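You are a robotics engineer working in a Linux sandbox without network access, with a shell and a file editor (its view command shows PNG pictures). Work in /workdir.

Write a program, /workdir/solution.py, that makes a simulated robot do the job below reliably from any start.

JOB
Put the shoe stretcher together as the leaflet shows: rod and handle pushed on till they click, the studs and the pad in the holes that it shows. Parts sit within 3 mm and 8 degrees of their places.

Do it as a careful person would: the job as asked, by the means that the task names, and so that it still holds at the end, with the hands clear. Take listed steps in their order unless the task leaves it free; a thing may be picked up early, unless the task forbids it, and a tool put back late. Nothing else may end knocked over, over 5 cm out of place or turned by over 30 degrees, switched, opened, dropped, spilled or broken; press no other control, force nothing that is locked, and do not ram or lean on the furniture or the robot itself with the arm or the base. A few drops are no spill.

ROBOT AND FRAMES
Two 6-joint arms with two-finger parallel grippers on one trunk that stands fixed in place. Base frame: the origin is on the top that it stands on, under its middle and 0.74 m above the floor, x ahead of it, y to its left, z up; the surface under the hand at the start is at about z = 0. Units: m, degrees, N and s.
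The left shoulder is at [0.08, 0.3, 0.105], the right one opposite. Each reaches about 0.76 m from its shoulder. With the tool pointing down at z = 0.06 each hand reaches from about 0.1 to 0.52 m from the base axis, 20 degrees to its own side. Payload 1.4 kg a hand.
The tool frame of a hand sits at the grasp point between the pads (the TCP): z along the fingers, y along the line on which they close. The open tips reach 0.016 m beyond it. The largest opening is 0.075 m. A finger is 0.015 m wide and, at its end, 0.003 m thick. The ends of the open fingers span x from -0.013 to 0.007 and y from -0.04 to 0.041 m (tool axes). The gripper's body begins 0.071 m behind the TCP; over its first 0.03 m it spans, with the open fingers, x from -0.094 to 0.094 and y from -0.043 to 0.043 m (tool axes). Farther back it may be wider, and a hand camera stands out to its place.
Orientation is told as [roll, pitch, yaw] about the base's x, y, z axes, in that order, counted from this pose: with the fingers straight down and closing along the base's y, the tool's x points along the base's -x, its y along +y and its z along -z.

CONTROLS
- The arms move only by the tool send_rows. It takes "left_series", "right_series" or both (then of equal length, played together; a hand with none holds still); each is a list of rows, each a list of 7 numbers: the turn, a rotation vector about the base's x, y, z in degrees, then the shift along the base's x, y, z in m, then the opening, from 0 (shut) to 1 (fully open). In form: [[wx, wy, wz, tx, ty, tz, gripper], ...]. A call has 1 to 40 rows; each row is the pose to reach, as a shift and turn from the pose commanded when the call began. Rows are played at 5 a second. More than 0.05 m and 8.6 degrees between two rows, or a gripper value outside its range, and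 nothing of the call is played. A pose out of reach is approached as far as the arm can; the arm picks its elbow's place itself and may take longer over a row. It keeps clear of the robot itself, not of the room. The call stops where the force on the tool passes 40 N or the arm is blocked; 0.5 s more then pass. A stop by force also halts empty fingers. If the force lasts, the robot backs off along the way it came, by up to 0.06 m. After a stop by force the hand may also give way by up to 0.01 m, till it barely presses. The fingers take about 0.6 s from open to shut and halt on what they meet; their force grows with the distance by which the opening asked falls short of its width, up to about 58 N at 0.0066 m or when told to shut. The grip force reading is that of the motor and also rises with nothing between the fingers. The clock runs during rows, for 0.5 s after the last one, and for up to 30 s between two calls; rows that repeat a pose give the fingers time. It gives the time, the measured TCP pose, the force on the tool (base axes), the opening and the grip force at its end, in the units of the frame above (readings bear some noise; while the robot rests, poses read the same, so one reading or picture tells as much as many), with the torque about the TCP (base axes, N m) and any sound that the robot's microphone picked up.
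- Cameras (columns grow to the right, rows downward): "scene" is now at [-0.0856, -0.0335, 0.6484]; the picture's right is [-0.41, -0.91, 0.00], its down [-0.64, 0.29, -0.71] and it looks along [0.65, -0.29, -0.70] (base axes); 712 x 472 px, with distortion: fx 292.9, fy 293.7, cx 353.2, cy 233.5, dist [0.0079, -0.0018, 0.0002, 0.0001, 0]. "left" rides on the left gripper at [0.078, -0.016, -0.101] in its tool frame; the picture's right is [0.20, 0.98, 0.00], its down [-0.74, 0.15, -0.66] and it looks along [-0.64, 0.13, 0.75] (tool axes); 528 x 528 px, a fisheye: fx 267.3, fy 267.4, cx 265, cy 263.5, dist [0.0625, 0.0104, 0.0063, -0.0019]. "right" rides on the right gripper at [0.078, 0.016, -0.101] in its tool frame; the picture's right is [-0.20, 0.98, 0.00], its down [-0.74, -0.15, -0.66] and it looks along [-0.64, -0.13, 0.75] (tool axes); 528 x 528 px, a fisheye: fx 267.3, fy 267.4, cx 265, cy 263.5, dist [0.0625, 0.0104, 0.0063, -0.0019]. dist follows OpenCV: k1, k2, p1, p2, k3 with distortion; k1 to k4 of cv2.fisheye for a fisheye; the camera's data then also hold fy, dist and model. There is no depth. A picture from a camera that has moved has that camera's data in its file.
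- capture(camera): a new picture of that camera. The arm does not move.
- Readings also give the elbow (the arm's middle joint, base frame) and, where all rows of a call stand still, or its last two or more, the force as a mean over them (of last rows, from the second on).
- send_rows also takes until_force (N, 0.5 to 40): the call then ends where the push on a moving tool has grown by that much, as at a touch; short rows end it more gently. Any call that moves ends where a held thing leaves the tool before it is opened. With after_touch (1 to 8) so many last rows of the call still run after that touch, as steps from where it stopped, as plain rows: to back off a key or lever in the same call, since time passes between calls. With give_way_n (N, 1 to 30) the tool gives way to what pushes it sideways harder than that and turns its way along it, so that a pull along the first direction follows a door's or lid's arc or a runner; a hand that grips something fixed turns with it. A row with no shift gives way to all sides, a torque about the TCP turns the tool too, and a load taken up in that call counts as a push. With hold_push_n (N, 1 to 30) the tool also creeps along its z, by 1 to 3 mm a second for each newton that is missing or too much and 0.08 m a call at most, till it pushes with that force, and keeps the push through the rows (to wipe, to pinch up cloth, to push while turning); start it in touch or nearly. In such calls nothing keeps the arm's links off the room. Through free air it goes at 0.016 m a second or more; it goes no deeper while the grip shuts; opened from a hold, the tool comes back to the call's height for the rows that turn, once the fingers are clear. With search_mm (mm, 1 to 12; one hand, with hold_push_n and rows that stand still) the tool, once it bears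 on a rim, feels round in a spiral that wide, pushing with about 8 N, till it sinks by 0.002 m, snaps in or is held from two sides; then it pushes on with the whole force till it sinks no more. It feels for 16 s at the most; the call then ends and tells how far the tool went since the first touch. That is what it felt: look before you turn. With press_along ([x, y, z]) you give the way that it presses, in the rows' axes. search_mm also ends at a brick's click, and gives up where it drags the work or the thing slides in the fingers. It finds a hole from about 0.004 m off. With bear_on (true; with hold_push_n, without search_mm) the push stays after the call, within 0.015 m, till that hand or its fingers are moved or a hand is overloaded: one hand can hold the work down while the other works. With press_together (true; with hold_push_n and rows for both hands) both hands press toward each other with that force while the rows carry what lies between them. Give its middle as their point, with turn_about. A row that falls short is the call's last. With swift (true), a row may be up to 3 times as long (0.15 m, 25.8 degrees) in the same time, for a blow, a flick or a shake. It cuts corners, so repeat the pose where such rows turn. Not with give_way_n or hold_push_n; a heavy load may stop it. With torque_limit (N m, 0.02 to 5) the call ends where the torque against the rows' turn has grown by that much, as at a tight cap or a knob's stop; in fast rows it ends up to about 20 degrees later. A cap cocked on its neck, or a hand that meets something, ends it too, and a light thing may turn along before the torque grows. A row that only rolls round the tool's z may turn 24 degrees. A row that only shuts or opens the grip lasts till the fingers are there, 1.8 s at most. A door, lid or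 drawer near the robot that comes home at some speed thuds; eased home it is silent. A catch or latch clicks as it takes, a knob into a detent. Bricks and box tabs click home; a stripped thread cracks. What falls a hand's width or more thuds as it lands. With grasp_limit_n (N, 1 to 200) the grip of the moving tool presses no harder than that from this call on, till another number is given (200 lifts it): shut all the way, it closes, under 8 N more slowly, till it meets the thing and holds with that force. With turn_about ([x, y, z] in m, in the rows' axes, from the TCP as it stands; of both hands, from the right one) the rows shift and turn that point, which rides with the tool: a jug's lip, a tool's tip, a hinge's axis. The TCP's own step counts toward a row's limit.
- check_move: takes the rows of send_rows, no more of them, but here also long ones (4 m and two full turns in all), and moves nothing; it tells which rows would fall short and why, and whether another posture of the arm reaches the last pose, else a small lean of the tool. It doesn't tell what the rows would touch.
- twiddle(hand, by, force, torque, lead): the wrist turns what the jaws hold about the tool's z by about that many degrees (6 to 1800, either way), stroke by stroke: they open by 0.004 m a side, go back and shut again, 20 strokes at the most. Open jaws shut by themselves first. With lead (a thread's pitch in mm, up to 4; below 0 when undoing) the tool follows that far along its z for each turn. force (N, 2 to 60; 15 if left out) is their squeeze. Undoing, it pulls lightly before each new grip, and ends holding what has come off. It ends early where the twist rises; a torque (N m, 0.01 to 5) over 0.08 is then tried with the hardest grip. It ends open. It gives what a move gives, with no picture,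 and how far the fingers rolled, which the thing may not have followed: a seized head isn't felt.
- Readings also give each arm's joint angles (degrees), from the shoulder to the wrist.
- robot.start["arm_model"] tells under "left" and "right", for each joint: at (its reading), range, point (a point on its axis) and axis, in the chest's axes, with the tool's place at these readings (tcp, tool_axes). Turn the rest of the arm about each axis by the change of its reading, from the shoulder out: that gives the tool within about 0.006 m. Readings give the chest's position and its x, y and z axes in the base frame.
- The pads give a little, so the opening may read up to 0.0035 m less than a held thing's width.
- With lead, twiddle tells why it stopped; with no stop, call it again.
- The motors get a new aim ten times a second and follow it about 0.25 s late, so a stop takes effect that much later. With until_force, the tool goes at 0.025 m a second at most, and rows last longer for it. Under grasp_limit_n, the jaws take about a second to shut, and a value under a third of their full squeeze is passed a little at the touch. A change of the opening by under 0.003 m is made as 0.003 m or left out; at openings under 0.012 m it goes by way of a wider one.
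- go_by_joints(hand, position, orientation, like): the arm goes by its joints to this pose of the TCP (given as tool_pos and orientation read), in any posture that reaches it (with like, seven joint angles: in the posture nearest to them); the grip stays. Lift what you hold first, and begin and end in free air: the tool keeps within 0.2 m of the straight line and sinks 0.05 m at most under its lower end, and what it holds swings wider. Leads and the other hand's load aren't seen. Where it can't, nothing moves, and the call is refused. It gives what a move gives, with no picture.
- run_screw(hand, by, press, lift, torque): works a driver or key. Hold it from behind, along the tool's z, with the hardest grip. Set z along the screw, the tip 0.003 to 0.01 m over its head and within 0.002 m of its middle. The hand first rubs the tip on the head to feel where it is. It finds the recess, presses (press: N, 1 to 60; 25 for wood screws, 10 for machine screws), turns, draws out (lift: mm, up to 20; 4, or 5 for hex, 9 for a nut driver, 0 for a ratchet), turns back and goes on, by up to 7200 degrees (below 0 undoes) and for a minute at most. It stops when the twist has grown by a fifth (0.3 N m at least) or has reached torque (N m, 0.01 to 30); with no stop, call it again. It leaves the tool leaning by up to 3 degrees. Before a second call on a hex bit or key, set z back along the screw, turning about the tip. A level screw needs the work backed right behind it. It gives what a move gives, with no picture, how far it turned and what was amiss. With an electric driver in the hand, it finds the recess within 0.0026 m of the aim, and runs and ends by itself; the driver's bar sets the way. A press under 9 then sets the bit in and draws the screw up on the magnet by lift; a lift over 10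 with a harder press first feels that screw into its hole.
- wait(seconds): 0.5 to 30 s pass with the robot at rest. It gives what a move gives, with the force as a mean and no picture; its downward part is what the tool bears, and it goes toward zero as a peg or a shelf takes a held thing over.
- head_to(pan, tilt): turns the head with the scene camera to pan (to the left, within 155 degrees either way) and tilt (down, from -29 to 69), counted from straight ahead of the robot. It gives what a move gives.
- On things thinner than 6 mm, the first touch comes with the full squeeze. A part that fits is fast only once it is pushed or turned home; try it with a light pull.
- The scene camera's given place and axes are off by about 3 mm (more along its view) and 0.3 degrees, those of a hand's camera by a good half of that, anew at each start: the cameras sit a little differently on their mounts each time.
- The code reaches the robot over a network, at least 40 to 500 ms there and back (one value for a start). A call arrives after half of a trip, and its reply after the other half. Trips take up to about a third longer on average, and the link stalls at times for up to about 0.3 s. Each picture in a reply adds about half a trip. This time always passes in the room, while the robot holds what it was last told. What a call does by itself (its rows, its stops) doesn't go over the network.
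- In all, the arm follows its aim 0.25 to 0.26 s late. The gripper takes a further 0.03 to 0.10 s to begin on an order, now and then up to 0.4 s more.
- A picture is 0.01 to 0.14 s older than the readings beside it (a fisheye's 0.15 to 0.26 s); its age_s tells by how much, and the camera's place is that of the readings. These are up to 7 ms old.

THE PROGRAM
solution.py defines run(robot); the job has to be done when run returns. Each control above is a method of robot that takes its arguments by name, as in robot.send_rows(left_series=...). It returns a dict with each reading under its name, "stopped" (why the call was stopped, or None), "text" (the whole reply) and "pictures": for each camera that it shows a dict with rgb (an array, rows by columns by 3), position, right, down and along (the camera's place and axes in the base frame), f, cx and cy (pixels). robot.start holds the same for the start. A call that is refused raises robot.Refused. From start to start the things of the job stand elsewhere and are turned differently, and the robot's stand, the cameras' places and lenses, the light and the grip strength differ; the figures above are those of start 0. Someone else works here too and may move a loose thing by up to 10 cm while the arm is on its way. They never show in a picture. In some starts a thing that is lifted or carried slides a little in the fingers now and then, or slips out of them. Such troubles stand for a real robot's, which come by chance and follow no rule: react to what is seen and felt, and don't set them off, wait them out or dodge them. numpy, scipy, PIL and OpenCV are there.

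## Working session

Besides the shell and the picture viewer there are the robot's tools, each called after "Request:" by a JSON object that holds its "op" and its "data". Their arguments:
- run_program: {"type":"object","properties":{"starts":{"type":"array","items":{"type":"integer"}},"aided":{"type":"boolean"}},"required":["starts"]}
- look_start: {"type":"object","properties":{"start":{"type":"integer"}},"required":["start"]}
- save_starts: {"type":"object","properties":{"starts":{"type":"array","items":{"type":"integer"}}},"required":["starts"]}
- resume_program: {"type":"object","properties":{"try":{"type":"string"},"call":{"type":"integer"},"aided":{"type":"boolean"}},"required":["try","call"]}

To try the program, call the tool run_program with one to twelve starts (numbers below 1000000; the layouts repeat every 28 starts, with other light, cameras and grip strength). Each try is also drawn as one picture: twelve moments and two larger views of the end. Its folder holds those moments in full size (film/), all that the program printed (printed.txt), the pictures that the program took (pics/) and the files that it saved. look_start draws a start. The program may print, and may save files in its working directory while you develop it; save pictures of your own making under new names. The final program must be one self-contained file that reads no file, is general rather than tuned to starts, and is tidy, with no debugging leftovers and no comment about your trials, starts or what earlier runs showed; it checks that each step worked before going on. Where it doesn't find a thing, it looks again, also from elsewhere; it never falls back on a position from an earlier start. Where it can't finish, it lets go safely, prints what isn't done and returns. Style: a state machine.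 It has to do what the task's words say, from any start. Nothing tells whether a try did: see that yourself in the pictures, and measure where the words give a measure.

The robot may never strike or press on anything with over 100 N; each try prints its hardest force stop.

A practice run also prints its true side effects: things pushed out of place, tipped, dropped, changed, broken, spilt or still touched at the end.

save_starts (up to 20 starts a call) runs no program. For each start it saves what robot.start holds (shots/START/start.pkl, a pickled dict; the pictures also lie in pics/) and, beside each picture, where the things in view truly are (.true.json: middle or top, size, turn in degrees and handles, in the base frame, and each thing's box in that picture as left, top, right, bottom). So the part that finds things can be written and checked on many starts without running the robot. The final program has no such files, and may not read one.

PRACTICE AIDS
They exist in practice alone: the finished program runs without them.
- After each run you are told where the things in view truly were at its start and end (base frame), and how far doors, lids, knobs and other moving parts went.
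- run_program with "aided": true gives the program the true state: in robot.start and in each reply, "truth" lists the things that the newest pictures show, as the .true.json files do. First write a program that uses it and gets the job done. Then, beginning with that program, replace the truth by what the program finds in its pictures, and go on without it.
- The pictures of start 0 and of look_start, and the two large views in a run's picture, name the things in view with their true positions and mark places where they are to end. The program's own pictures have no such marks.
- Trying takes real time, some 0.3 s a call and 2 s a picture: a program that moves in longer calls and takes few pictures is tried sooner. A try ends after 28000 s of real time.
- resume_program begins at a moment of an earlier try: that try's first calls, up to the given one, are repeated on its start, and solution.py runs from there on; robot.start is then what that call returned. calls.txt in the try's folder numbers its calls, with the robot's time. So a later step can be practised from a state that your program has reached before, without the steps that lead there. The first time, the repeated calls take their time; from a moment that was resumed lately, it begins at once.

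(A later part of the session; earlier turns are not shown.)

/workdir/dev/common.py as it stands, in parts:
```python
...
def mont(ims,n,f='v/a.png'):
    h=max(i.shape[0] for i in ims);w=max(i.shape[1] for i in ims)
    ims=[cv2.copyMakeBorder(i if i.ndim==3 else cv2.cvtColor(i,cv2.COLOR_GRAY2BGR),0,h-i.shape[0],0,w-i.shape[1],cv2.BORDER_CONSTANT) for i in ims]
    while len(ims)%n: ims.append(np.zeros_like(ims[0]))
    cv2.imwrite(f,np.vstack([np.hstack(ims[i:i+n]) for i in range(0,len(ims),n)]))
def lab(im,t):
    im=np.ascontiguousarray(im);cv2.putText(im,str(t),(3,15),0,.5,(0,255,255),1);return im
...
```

Request:
{"op": "run_program", "data": {"starts": [198128,129282,210905,836736,176221,628226,667148,683389,795026,360413,385922,366575]}}

```text
start 198128: the program ran to its end; ended at 856 s after 419 calls; force stops 0; side effects: none; picture: runs/060_start198128/film.png
truly, at the start (base frame, m): stretcher toe block middle [0.373, -0.172, 0.031], turned 126.0 degrees; length spacer middle [0.471, -0.468, 0.035], turned -45.0 degrees; stretcher heel block middle [0.661, -0.442, 0.032], turned -80.0 degrees; bunion stud middle [0.178, -0.203, 0.032], turned -45.0 degrees; bunion stud middle [0.212, -0.237, 0.032], turned -45.0 degrees; bunion stud middle [0.246, -0.271, 0.032], turned -45.0 degrees; instep pad middle [0.238, -0.178, 0.032], turned -45.0 degrees; stretcher rod middle [0.366, -0.362, 0.033], turned -135.0 degrees; stretcher handle middle [0.562, -0.525, 0.034], turned 129.0 degrees; parts rack middle [0.383, -0.366, 0.021], turned -45.0 degrees; shoe stretcher project board middle [0.446, -0.302, 0.005], turned -45.0 degrees; shoe stretcher leaflet middle [0.627, -0.068, 0.133], turned -45.0 degrees
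truly, at the end (base frame, m): stretcher toe block middle [0.361, -0.163, 0.031], turned 133.0 degrees; length spacer middle [0.433, -0.235, 0.032], turned -45.0 degrees; stretcher heel block middle [0.467, -0.269, 0.032], turned -45.0 degrees; bunion stud middle [0.38, -0.157, 0.043], turned 76.0 degrees; bunion stud middle [0.338, -0.163, 0.039], turned -105.0 degrees; bunion stud middle [0.344, -0.121, 0.036], turned -75.0 degrees; instep pad middle [0.386, -0.188, 0.049], turned 149.0 degrees; stretcher handle middle [0.499, -0.302, 0.033], turned -143.0 degrees; parts rack middle [0.383, -0.366, 0.021], turned -45.0 degrees; shoe stretcher project board middle [0.447, -0.303, 0.005], turned -45.0 degrees
The shoe stretcher is put together.

start 129282: the program ran to its end; ended at 791 s after 342 calls; force stops 0; side effects: none; picture: runs/060_start129282/film.png
truly, at the start (base frame, m): stretcher toe block middle [0.351, -0.082, 0.031], turned 127.0 degrees; length spacer middle [0.45, -0.378, 0.035], turned -45.0 degrees; stretcher heel block middle [0.65, -0.306, 0.032], turned 9.0 degrees; bunion stud middle [0.156, -0.113, 0.032], turned -45.0 degrees; bunion stud middle [0.19, -0.147, 0.032], turned -45.0 degrees; bunion stud middle [0.223, -0.181, 0.032], turned -45.0 degrees; instep pad middle [0.216, -0.088, 0.032], turned -45.0 degrees; stretcher rod middle [0.344, -0.272, 0.033], turned -135.0 degrees; parts rack middle [0.361, -0.276, 0.021], turned -45.0 degrees; shoe stretcher project board middle [0.424, -0.212, 0.005], turned -45.0 degrees; shoe stretcher leaflet middle [0.611, -0.002, 0.133], turned -45.0 degrees
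truly, at the end (base frame, m): stretcher toe block middle [0.347, -0.079, 0.031], turned 131.0 degrees; length spacer middle [0.416, -0.154, 0.032], turned -47.0 degrees; stretcher heel block middle [0.449, -0.189, 0.032], turned -47.0 degrees; bunion stud middle [0.365, -0.074, 0.043], turned 148.0 degrees; bunion stud middle [0.324, -0.078, 0.039], turned -136.0 degrees; bunion stud middle [0.331, -0.037, 0.036], turned 162.0 degrees; instep pad middle [0.371, -0.105, 0.049], turned -18.0 degrees; stretcher rod middle [0.432, -0.172, 0.033], turned 43.0 degrees; stretcher handle middle [0.479, -0.223, 0.033], turned -151.0 degrees; parts rack middle [0.362, -0.276, 0.021], turned -45.0 degrees; shoe stretcher project board middle [0.425, -0.212, 0.005], turned -45.0 degrees
The shoe stretcher is put together.

start 210905: the program ran to its end; ended at 909 s after 374 calls; force stops 0; side effects: none; picture: runs/060_start210905/film.png
truly, at the start (base frame, m): stretcher toe block middle [0.392, -0.19, 0.031], turned 128.0 degrees; length spacer middle [0.495, -0.484, 0.035], turned -44.0 degrees; stretcher heel block middle [0.687, -0.411, 0.032], turned 152.0 degrees; bunion stud middle [0.198, -0.223, 0.032], turned -44.0 degrees; bunion stud middle [0.232, -0.257, 0.032], turned -44.0 degrees; bunion stud middle [0.266, -0.291, 0.032], turned -44.0 degrees; instep pad middle [0.257, -0.198, 0.032], turned -44.0 degrees; stretcher rod middle [0.387, -0.38, 0.033], turned -134.0 degrees; stretcher handle middle [0.586, -0.54, 0.034], turned 130.0 degrees; parts rack middle [0.404, -0.384, 0.021], turned -44.0 degrees; shoe stretcher project board middle [0.467, -0.319, 0.005], turned -44.0 degrees
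truly, at the end (base frame, m): stretcher toe block middle [0.39, -0.185, 0.031], turned 130.0 degrees; length spacer middle [0.458, -0.261, 0.032], turned -48.0 degrees; stretcher heel block middle [0.489, -0.297, 0.032], turned -49.0 degrees; bunion stud middle [0.409, -0.181, 0.043], turned 26.0 degrees; bunion stud middle [0.367, -0.185, 0.039], turned -123.0 degrees; bunion stud middle [0.375, -0.143, 0.036], turned -33.0 degrees; instep pad middle [0.414, -0.211, 0.049], turned 162.0 degrees; stretcher handle middle [0.52, -0.331, 0.033], turned -143.0 degrees; parts rack middle [0.406, -0.385, 0.021], turned -44.0 degrees; shoe stretcher project board middle [0.467, -0.319, 0.005], turned -44.0 degrees
The shoe stretcher is put together.

start 836736: the program ran to its end; ended at 1255 s after 508 calls; force stops 0; side effects: none; picture: runs/060_start836736/film.png
truly, at the start (base frame, m): stretcher toe block middle [0.356, 0.09, 0.031], turned 171.0 degrees; length spacer middle [0.635, -0.049, 0.035], turned 0.0 degrees; stretcher heel block middle [0.735, 0.09, 0.032], turned 0.0 degrees; bunion stud middle [0.24, -0.07, 0.032], turned 0.0 degrees; bunion stud middle [0.288, -0.07, 0.032], turned 0.0 degrees; bunion stud middle [0.336, -0.07, 0.032], turned 0.0 degrees; instep pad middle [0.265, -0.01, 0.032], turned 0.0 degrees; stretcher rod middle [0.485, -0.049, 0.033], turned -90.0 degrees; stretcher handle middle [0.739, -0.025, 0.034], turned 174.0 degrees; shoe stretcher leaflet middle [0.544, 0.334, 0.133], turned 2.0 degrees; shoe stretcher project board middle [0.5, 0.05, 0.005], turned 0.0 degrees; parts rack middle [0.5, -0.04, 0.021], turned 0.0 degrees
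truly, at the end (base frame, m): stretcher toe block middle [0.363, 0.092, 0.031], turned -178.0 degrees; length spacer middle [0.465, 0.096, 0.032], turned 2.0 degrees; stretcher heel block middle [0.513, 0.099, 0.032], turned 2.0 degrees; bunion stud middle [0.371, 0.109, 0.043], turned -58.0 degrees; bunion stud middle [0.348, 0.074, 0.039], turned -14.0 degrees; bunion stud middle [0.321, 0.107, 0.036], turned -57.0 degrees; instep pad middle [0.399, 0.093, 0.049], turned -44.0 degrees; stretcher handle middle [0.559, 0.1, 0.033], turned 101.0 degrees; shoe stretcher leaflet middle [0.544, 0.334, 0.133], turned 2.0 degrees
The shoe stretcher is put together.

start 176221: the program ran to its end; ended at 654 s after 320 calls; force stops 0; side effects: none; picture: runs/060_start176221/film.png
truly, at the start (base frame, m): stretcher toe block middle [0.34, -0.196, 0.031], turned 83.0 degrees; length spacer middle [0.202, -0.476, 0.035], turned -90.0 degrees; stretcher heel block middle [0.397, -0.581, 0.032], turned -159.0 degrees; bunion stud middle [0.179, -0.081, 0.032], turned -90.0 degrees; bunion stud middle [0.179, -0.129, 0.032], turned -90.0 degrees; bunion stud middle [0.179, -0.177, 0.032], turned -90.0 degrees; instep pad middle [0.239, -0.105, 0.032], turned -90.0 degrees; stretcher rod middle [0.201, -0.326, 0.033], turned -180.0 degrees; stretcher handle middle [0.227, -0.579, 0.034], turned 84.0 degrees; shoe stretcher project board middle [0.3, -0.34, 0.005], turned -90.0 degrees; shoe stretcher leaflet middle [0.585, -0.35, 0.133], turned -90.0 degrees; parts rack middle [0.21, -0.341, 0.021], turned -90.0 degrees
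truly, at the end (base frame, m): stretcher toe block middle [0.339, -0.19, 0.031], turned 84.0 degrees; length spacer middle [0.331, -0.291, 0.032], turned -95.0 degrees; stretcher heel block middle [0.327, -0.339, 0.032], turned -95.0 degrees; bunion stud middle [0.355, -0.2, 0.043], turned -39.0 degrees; bunion stud middle [0.323, -0.172, 0.039], turned -20.0 degrees; bunion stud middle [0.36, -0.15, 0.036], turned -65.0 degrees; instep pad middle [0.336, -0.226, 0.049], turned 55.0 degrees; stretcher rod middle [0.328, -0.316, 0.033], turned 175.0 degrees; stretcher handle middle [0.323, -0.385, 0.033], turned 172.0 degrees; parts rack middle [0.21, -0.341, 0.021], turned -90.0 degrees; shoe stretcher project board middle [0.301, -0.34, 0.005], turned -90.0 degrees; shoe stretcher leaflet middle [0.585, -0.35, 0.133], turned -90.0 degrees
The shoe stretcher is put together.

start 628226: the program ran to its end; ended at 857 s after 352 calls; force stops 0; side effects: none; picture: runs/060_start628226/film.png
truly, at the start (base frame, m): stretcher toe block middle [0.315, -0.117, 0.031], turned 127.0 degrees; length spacer middle [0.414, -0.413, 0.035], turned -45.0 degrees; stretcher heel block middle [0.609, -0.342, 0.032], turned -105.0 degrees; bunion stud middle [0.12, -0.148, 0.032], turned -45.0 degrees; bunion stud middle [0.154, -0.182, 0.032], turned -45.0 degrees; bunion stud middle [0.188, -0.216, 0.032], turned -45.0 degrees; instep pad middle [0.18, -0.124, 0.032], turned -45.0 degrees; stretcher rod middle [0.308, -0.308, 0.033], turned -135.0 degrees; stretcher handle middle [0.505, -0.469, 0.034], turned 129.0 degrees; shoe stretcher project board middle [0.389, -0.247, 0.005], turned -45.0 degrees; parts rack middle [0.325, -0.311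, 0.021], turned -45.0 degrees; shoe stretcher leaflet middle [0.593, -0.035, 0.133], turned -45.0 degrees
truly, at the end (base frame, m): stretcher toe block middle [0.311, -0.113, 0.031], turned 132.0 degrees; length spacer middle [0.381, -0.188, 0.032], turned -47.0 degrees; stretcher heel block middle [0.415, -0.222, 0.032], turned -47.0 degrees; bunion stud middle [0.33, -0.108, 0.043], turned 14.0 degrees; bunion stud middle [0.288, -0.114, 0.039], turned 43.0 degrees; bunion stud middle [0.296, -0.072, 0.036], turned 19.0 degrees; instep pad middle [0.336, -0.14, 0.049], turned -34.0 degrees; stretcher handle middle [0.446, -0.256, 0.033], turned -143.0 degrees; parts rack middle [0.326, -0.313, 0.021], turned -45.0 degrees; shoe stretcher project board middle [0.389, -0.248, 0.005], turned -45.0 degrees
The shoe stretcher is put together.

start 667148: the program ran to its end; ended at 1317 s after 513 calls; force stops 0; side effects: none; picture: runs/060_start667148/film.png
truly, at the start (base frame, m): stretcher toe block middle [0.256, 0.09, 0.031], turned 173.0 degrees; length spacer middle [0.535, -0.049, 0.035], turned 0.0 degrees; stretcher heel block middle [0.684, 0.166, 0.032], turned 76.0 degrees; bunion stud middle [0.14, -0.07, 0.032], turned 0.0 degrees; bunion stud middle [0.188, -0.07, 0.032], turned 0.0 degrees; bunion stud middle [0.236, -0.07, 0.032], turned 0.0 degrees; instep pad middle [0.165, -0.01, 0.032], turned 0.0 degrees; stretcher rod middle [0.385, -0.049, 0.033], turned -90.0 degrees; stretcher handle middle [0.639, -0.025, 0.034], turned -179.0 degrees; shoe stretcher leaflet middle [0.402, 0.342, 0.133], turned -2.0 degrees; shoe stretcher project board middle [0.4, 0.05, 0.005], turned 0.0 degrees; parts rack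 middle [0.4, -0.04, 0.021], turned 0.0 degrees
truly, at the end (base frame, m): stretcher toe block middle [0.251, 0.091, 0.031], turned 179.0 degrees; length spacer middle [0.353, 0.091, 0.032], turned 0.0 degrees; stretcher heel block middle [0.4, 0.092, 0.032], turned 0.0 degrees; bunion stud middle [0.26, 0.108, 0.043], turned -64.0 degrees; bunion stud middle [0.234, 0.073, 0.039], turned -16.0 degrees; bunion stud middle [0.21, 0.108, 0.036], turned -56.0 degrees; instep pad middle [0.286, 0.09, 0.049], turned -15.0 degrees; stretcher handle middle [0.447, 0.092, 0.033], turned -94.0 degrees; shoe stretcher leaflet middle [0.402, 0.342, 0.133], turned -2.0 degrees
The shoe stretcher is put together.

start 683389: the program ran to its end; ended at 792 s after 396 calls; force stops 0; side effects: none; picture: runs/060_start683389/film.png
truly, at the start (base frame, m): stretcher toe block middle [0.377, -0.181, 0.031], turned 127.0 degrees; length spacer middle [0.482, -0.475, 0.035], turned -44.0 degrees; stretcher heel block middle [0.663, -0.477, 0.032], turned 145.0 degrees; bunion stud middle [0.183, -0.216, 0.032], turned -44.0 degrees; bunion stud middle [0.218, -0.249, 0.032], turned -44.0 degrees; bunion stud middle [0.252, -0.282, 0.032], turned -44.0 degrees; instep pad middle [0.243, -0.19, 0.032], turned -44.0 degrees; stretcher rod middle [0.374, -0.371, 0.033], turned -134.0 degrees; stretcher handle middle [0.574, -0.529, 0.034], turned 137.0 degrees; shoe stretcher project board middle [0.454, -0.31, 0.005], turned -44.0 degrees; parts rack middle [0.391, -0.374, 0.021], turned -44.0 degrees; shoe stretcher leaflet middle [0.668, -0.12, 0.133], turned -44.0 degrees
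truly, at the end (base frame, m): stretcher toe block middle [0.372, -0.176, 0.031], turned 133.0 degrees; length spacer middle [0.444, -0.249, 0.032], turned -45.0 degrees; stretcher heel block middle [0.478, -0.282, 0.032], turned -46.0 degrees; bunion stud middle [0.391, -0.171, 0.043], turned 60.0 degrees; bunion stud middle [0.349, -0.177, 0.039], turned -91.0 degrees; bunion stud middle [0.356, -0.135, 0.036], turned -60.0 degrees; instep pad middle [0.397, -0.202, 0.049], turned 164.0 degrees; stretcher handle middle [0.51, -0.315, 0.033], turned -141.0 degrees; parts rack middle [0.392, -0.374, 0.021], turned -44.0 degrees; shoe stretcher project board middle [0.454, -0.31, 0.005], turned -44.0 degrees
The shoe stretcher is put together.

start 795026: the program ran to its end; ended at 777 s after 364 calls; force stops 0; side effects: none; picture: runs/060_start795026/film.png
truly, at the start (base frame, m): stretcher toe block middle [0.309, -0.114, 0.031], turned 125.0 degrees; length spacer middle [0.394, -0.414, 0.035], turned -48.0 degrees; stretcher heel block middle [0.615, -0.369, 0.032], turned -80.0 degrees; bunion stud middle [0.112, -0.136, 0.032], turned -48.0 degrees; bunion stud middle [0.145, -0.171, 0.032], turned -48.0 degrees; bunion stud middle [0.177, -0.207, 0.032], turned -48.0 degrees; instep pad middle [0.174, -0.114, 0.032], turned -48.0 degrees; stretcher rod middle [0.293, -0.304, 0.033], turned -138.0 degrees; stretcher handle middle [0.481, -0.475, 0.034], turned 126.0 degrees; shoe stretcher project board middle [0.376, -0.248, 0.005], turned -48.0 degrees; parts rack middle [0.31, -0.308, 0.021], turned -48.0 degrees; shoe stretcher leaflet middle [0.59, -0.046, 0.133], turned -45.0 degrees
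truly, at the end (base frame, m): stretcher toe block middle [0.301, -0.107, 0.031], turned 128.0 degrees; length spacer middle [0.366, -0.187, 0.032], turned -51.0 degrees; stretcher heel block middle [0.396, -0.223, 0.032], turned -51.0 degrees; bunion stud middle [0.32, -0.104, 0.043], turned -21.0 degrees; bunion stud middle [0.278, -0.105, 0.039], turned -141.0 degrees; bunion stud middle [0.289, -0.065, 0.036], turned 49.0 degrees; instep pad middle [0.324, -0.135, 0.049], turned 158.0 degrees; stretcher handle middle [0.425, -0.26, 0.033], turned -151.0 degrees; parts rack middle [0.31, -0.308, 0.021], turned -48.0 degrees; shoe stretcher project board middle [0.376, -0.248, 0.005], turned -48.0 degrees
The shoe stretcher is put together.

start 360413: the program ran to its end; ended at 1056 s after 466 calls; force stops 0; side effects: none; picture: runs/060_start360413/film.png
truly, at the start (base frame, m): stretcher toe block middle [0.256, 0.09, 0.031], turned 172.0 degrees; length spacer middle [0.535, -0.049, 0.035], turned 0.0 degrees; stretcher heel block middle [0.687, 0.126, 0.032], turned 128.0 degrees; bunion stud middle [0.14, -0.07, 0.032], turned 0.0 degrees; bunion stud middle [0.188, -0.07, 0.032], turned 0.0 degrees; bunion stud middle [0.236, -0.07, 0.032], turned 0.0 degrees; instep pad middle [0.165, -0.01, 0.032], turned 0.0 degrees; stretcher rod middle [0.385, -0.049, 0.033], turned -90.0 degrees; stretcher handle middle [0.639, -0.025, 0.034], turned 174.0 degrees; shoe stretcher leaflet middle [0.407, 0.344, 0.133], turned -1.0 degrees; shoe stretcher project board middle [0.4, 0.05, 0.005], turned 0.0 degrees; parts rack middle [0.4, -0.04, 0.021], turned 0.0 degrees
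truly, at the end (base frame, m): stretcher toe block middle [0.249, 0.091, 0.031], turned 179.0 degrees; length spacer middle [0.352, 0.092, 0.032], turned 0.0 degrees; stretcher heel block middle [0.399, 0.093, 0.032], turned 1.0 degrees; bunion stud middle [0.258, 0.108, 0.043], turned -60.0 degrees; bunion stud middle [0.234, 0.074, 0.039], turned -15.0 degrees; bunion stud middle [0.208, 0.108, 0.036], turned -59.0 degrees; instep pad middle [0.285, 0.091, 0.049], turned -13.0 degrees; stretcher handle middle [0.446, 0.092, 0.033], turned 100.0 degrees; shoe stretcher leaflet middle [0.407, 0.344, 0.133], turned -1.0 degrees
The shoe stretcher is put together.

start 385922: the program ran to its end; ended at 948 s after 414 calls; force stops 0; side effects: none; picture: runs/060_start385922/film.png
truly, at the start (base frame, m): stretcher toe block middle [0.379, -0.19, 0.031], turned 126.0 degrees; length spacer middle [0.471, -0.488, 0.035], turned -46.0 degrees; stretcher heel block middle [0.693, -0.44, 0.032], turned 127.0 degrees; bunion stud middle [0.183, -0.217, 0.032], turned -46.0 degrees; bunion stud middle [0.216, -0.251, 0.032], turned -46.0 degrees; bunion stud middle [0.25, -0.286, 0.032], turned -46.0 degrees; instep pad middle [0.244, -0.193, 0.032], turned -46.0 degrees; stretcher rod middle [0.368, -0.38, 0.033], turned -136.0 degrees; stretcher handle middle [0.561, -0.546, 0.034], turned 128.0 degrees; parts rack middle [0.385, -0.384, 0.021], turned -46.0 degrees; shoe stretcher project board middle [0.45, -0.322, 0.005], turned -46.0 degrees
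truly, at the end (base frame, m): stretcher toe block middle [0.374, -0.184, 0.031], turned 131.0 degrees; length spacer middle [0.443, -0.26, 0.032], turned -48.0 degrees; stretcher heel block middle [0.474, -0.295, 0.032], turned -48.0 degrees; bunion stud middle [0.392, -0.18, 0.043], turned 24.0 degrees; bunion stud middle [0.351, -0.184, 0.039], turned -78.0 degrees; bunion stud middle [0.359, -0.143, 0.036], turned -62.0 degrees; instep pad middle [0.398, -0.211, 0.049], turned 132.0 degrees; stretcher handle middle [0.506, -0.329, 0.033], turned -142.0 degrees; parts rack middle [0.384, -0.385, 0.021], turned -46.0 degrees; shoe stretcher project board middle [0.45, -0.322, 0.005], turned -46.0 degrees
The shoe stretcher is put together.

start 366575: the program ran to its end; ended at 1291 s after 513 calls; force stops 0; side effects: none; picture: runs/060_start366575/film.png
truly, at the start (base frame, m): stretcher toe block middle [0.256, 0.09, 0.031], turned 172.0 degrees; length spacer middle [0.535, -0.049, 0.035], turned 0.0 degrees; stretcher heel block middle [0.673, 0.111, 0.032], turned 158.0 degrees; bunion stud middle [0.14, -0.07, 0.032], turned 0.0 degrees; bunion stud middle [0.188, -0.07, 0.032], turned 0.0 degrees; bunion stud middle [0.236, -0.07, 0.032], turned 0.0 degrees; instep pad middle [0.165, -0.01, 0.032], turned 0.0 degrees; stretcher rod middle [0.385, -0.049, 0.033], turned -90.0 degrees; stretcher handle middle [0.639, -0.025, 0.034], turned 174.0 degrees; shoe stretcher leaflet middle [0.387, 0.342, 0.133], turned -2.0 degrees; shoe stretcher project board middle [0.4, 0.05, 0.005], turned 0.0 degrees; parts rack middle [0.4, -0.04, 0.021], turned 0.0 degrees
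truly, at the end (base frame, m): stretcher toe block middle [0.251, 0.093, 0.031], turned -177.0 degrees; length spacer middle [0.353, 0.099, 0.032], turned 4.0 degrees; stretcher heel block middle [0.401, 0.102, 0.032], turned 4.0 degrees; bunion stud middle [0.259, 0.11, 0.043], turned -30.0 degrees; bunion stud middle [0.236, 0.075, 0.039], turned 25.0 degrees; bunion stud middle [0.209, 0.107, 0.036], turned -25.0 degrees; instep pad middle [0.287, 0.095, 0.049], turned 78.0 degrees; stretcher handle middle [0.447, 0.105, 0.033], turned 100.0 degrees; shoe stretcher leaflet middle [0.387, 0.342, 0.133], turned -2.0 degrees
The shoe stretcher is put together.
```

```bash
cd /workdir && cat > dev/end060.txt <<'E'
{
198128:[(361,-163),(433,-235),(467,-269),(380,-157),(338,-163),(344,-121),(386,-188),(499,-302)],
129282:[(347,-79),(416,-154),(449,-189),(365,-74),(324,-78),(331,-37),(371,-105),(479,-223)],
210905:[(390,-185),(458,-261),(489,-297),(409,-181),(367,-185),(375,-143),(414,-211),(520,-331)],
836736:[(363,92),(465,96),(513,99),(371,109),(348,74),(321,107),(399,93),(559,100)],
176221:[(339,-190),(331,-291),(327,-339),(355,-200),(323,-172),(360,-150),(336,-226),(323,-385)],
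628226:[(311,-113),(381,-188),(415,-222),(330,-108),(288,-114),(296,-72),(336,-140),(446,-256)],
667148:[(251,91),(353,91),(400,92),(260,108),(234,73),(210,108),(286,90),(447,92)],
683389:[(372,-176),(444,-249),(478,-282),(391,-171),(349,-177),(356,-135),(397,-202),(510,-315)],
795026:[(301,-107),(366,-187),(396,-223),(320,-104),(278,-105),(289,-65),(324,-135),(425,-260)],
360413:[(249,91),(352,92),(399,93),(258,108),(234,74),(208,108),(285,91),(446,92)],
385922:[(374,-184),(443,-260),(474,-295),(392,-180),(351,-184),(359,-143),(398,-211),(506,-329)],
366575:[(251,93),(353,99),(401,102),(259,110),(236,75),(209,107),(287,95),(447,105)],
}
E
python3 dev/endcheck.py dev/end060.txt; cmp solution.py dev/solution_v15_clean.py && cmp solution.py runs/060_start366575/solution.py && echo same
python3 - <<'E'
import sys,glob,cv2
sys.path.insert(0,'/workdir/dev')
from common import mont,lab
ims=[]
for d in sorted(glob.glob('/workdir/runs/060_*')):
    f=[f for f in sorted(glob.glob(d+'/pics/*.png'))]
    im=cv2.imread(sorted(glob.glob(d+'/film/*.png'))[-1])
    ims.append(lab(cv2.resize(im,(528,350),interpolation=cv2.INTER_AREA),d[-6:]))
mont(ims,3,'/workdir/v/end060.png')
E
```

```text
start          spacer          heel         studA         studB         studC           pad        handle  worst
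198128    0.2    0.4    0.7    0.5    0.2    0.7   -0.2    0.7   -0.7    0.5   -0.6    0.1    0.4    0.0  0.9
129282    0.3    0.2    0.8    0.9   -0.5   -0.4   -0.2    0.7   -0.7   -0.4   -0.6    0.1   -0.2    0.0  1.2
210905    0.3    0.2    0.3   -0.5    0.7   -0.1    0.8   -0.2   -0.3   -0.3   -0.6    0.6   -0.0   -0.0  0.9
836736    0.4   -0.2    1.0    0.9   -0.3   -0.3    0.3   -0.4   -0.3   -0.3    0.1   -0.5    0.7    0.0  1.3
176221   -0.3    0.3    0.3    0.2   -0.3   -0.2   -0.6   -0.4   -0.5    0.7    0.2   -0.0    0.2    0.0  0.8
628226    0.9   -0.6    1.5    0.8    0.5    0.2    1.0   -0.4    0.9    0.2    0.8   -0.4    1.2   -0.0  1.7
667148    0.3   -0.5   -0.2    0.2    0.1   -0.0   -1.0   -0.9    0.1    0.2   -1.0   -1.2    0.5    0.0  1.5
683389    0.9   -0.3    0.7    0.5    0.9    0.0    0.6   -0.0    0.7    0.5    0.1   -0.6    0.4    0.0  0.9
795026    1.4    0.1    0.7    0.8    0.7   -0.4    0.0    0.4    0.9    0.1    0.3    0.2    1.4    0.0  1.4
360413    1.4    0.5    0.8    1.2    0.1   -0.0    1.0    0.1    0.1    0.2    0.0   -0.2    1.5   -0.0  1.5
385922    1.0   -0.1    0.2   -0.8    0.2   -1.0    0.6   -0.0    0.6   -0.5    0.2   -0.4    0.6   -0.0  1.0
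366575    0.5   -0.2    1.1   -0.2    0.1   -0.5   -0.0   -0.0   -0.0   -0.5    0.1   -0.2    0.9   -0.0  1.1
same
```

View /workdir/v/end060.png

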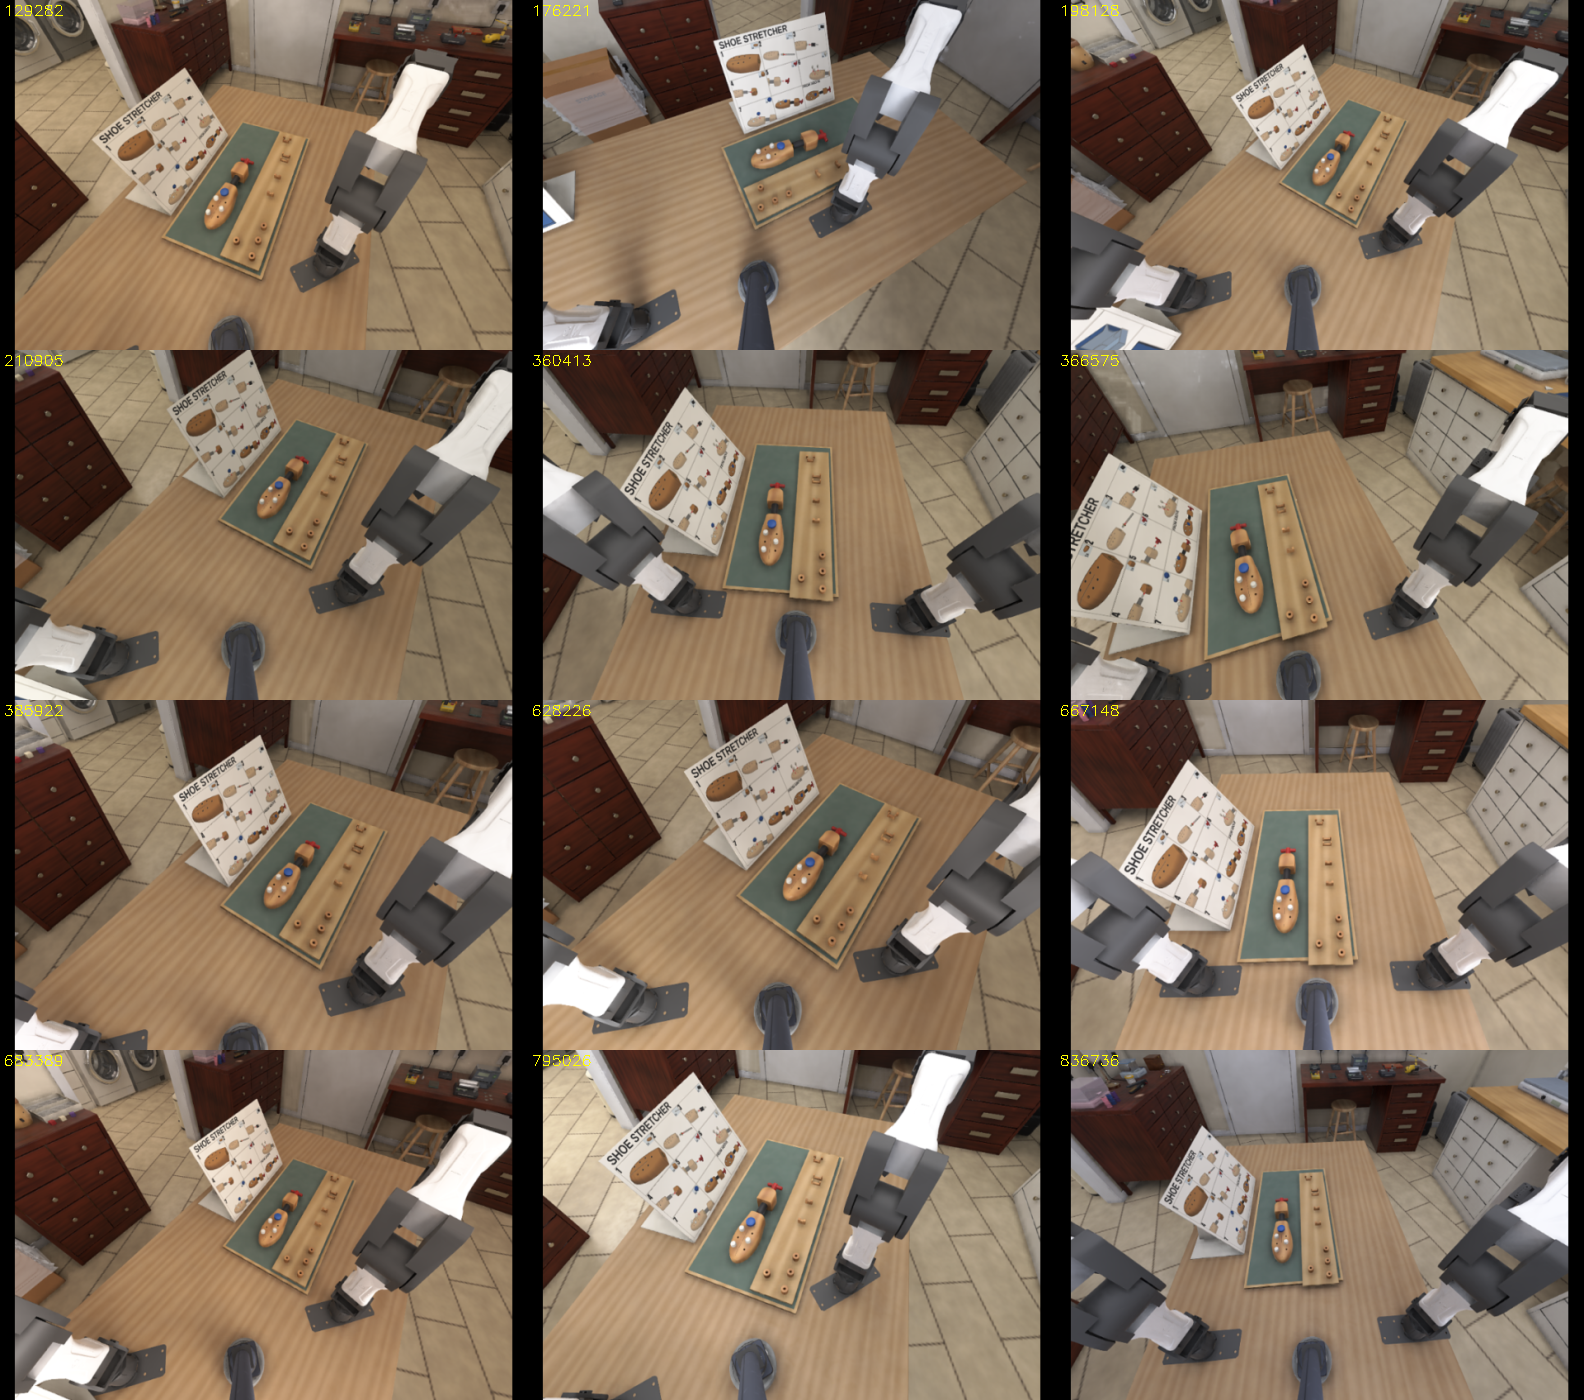

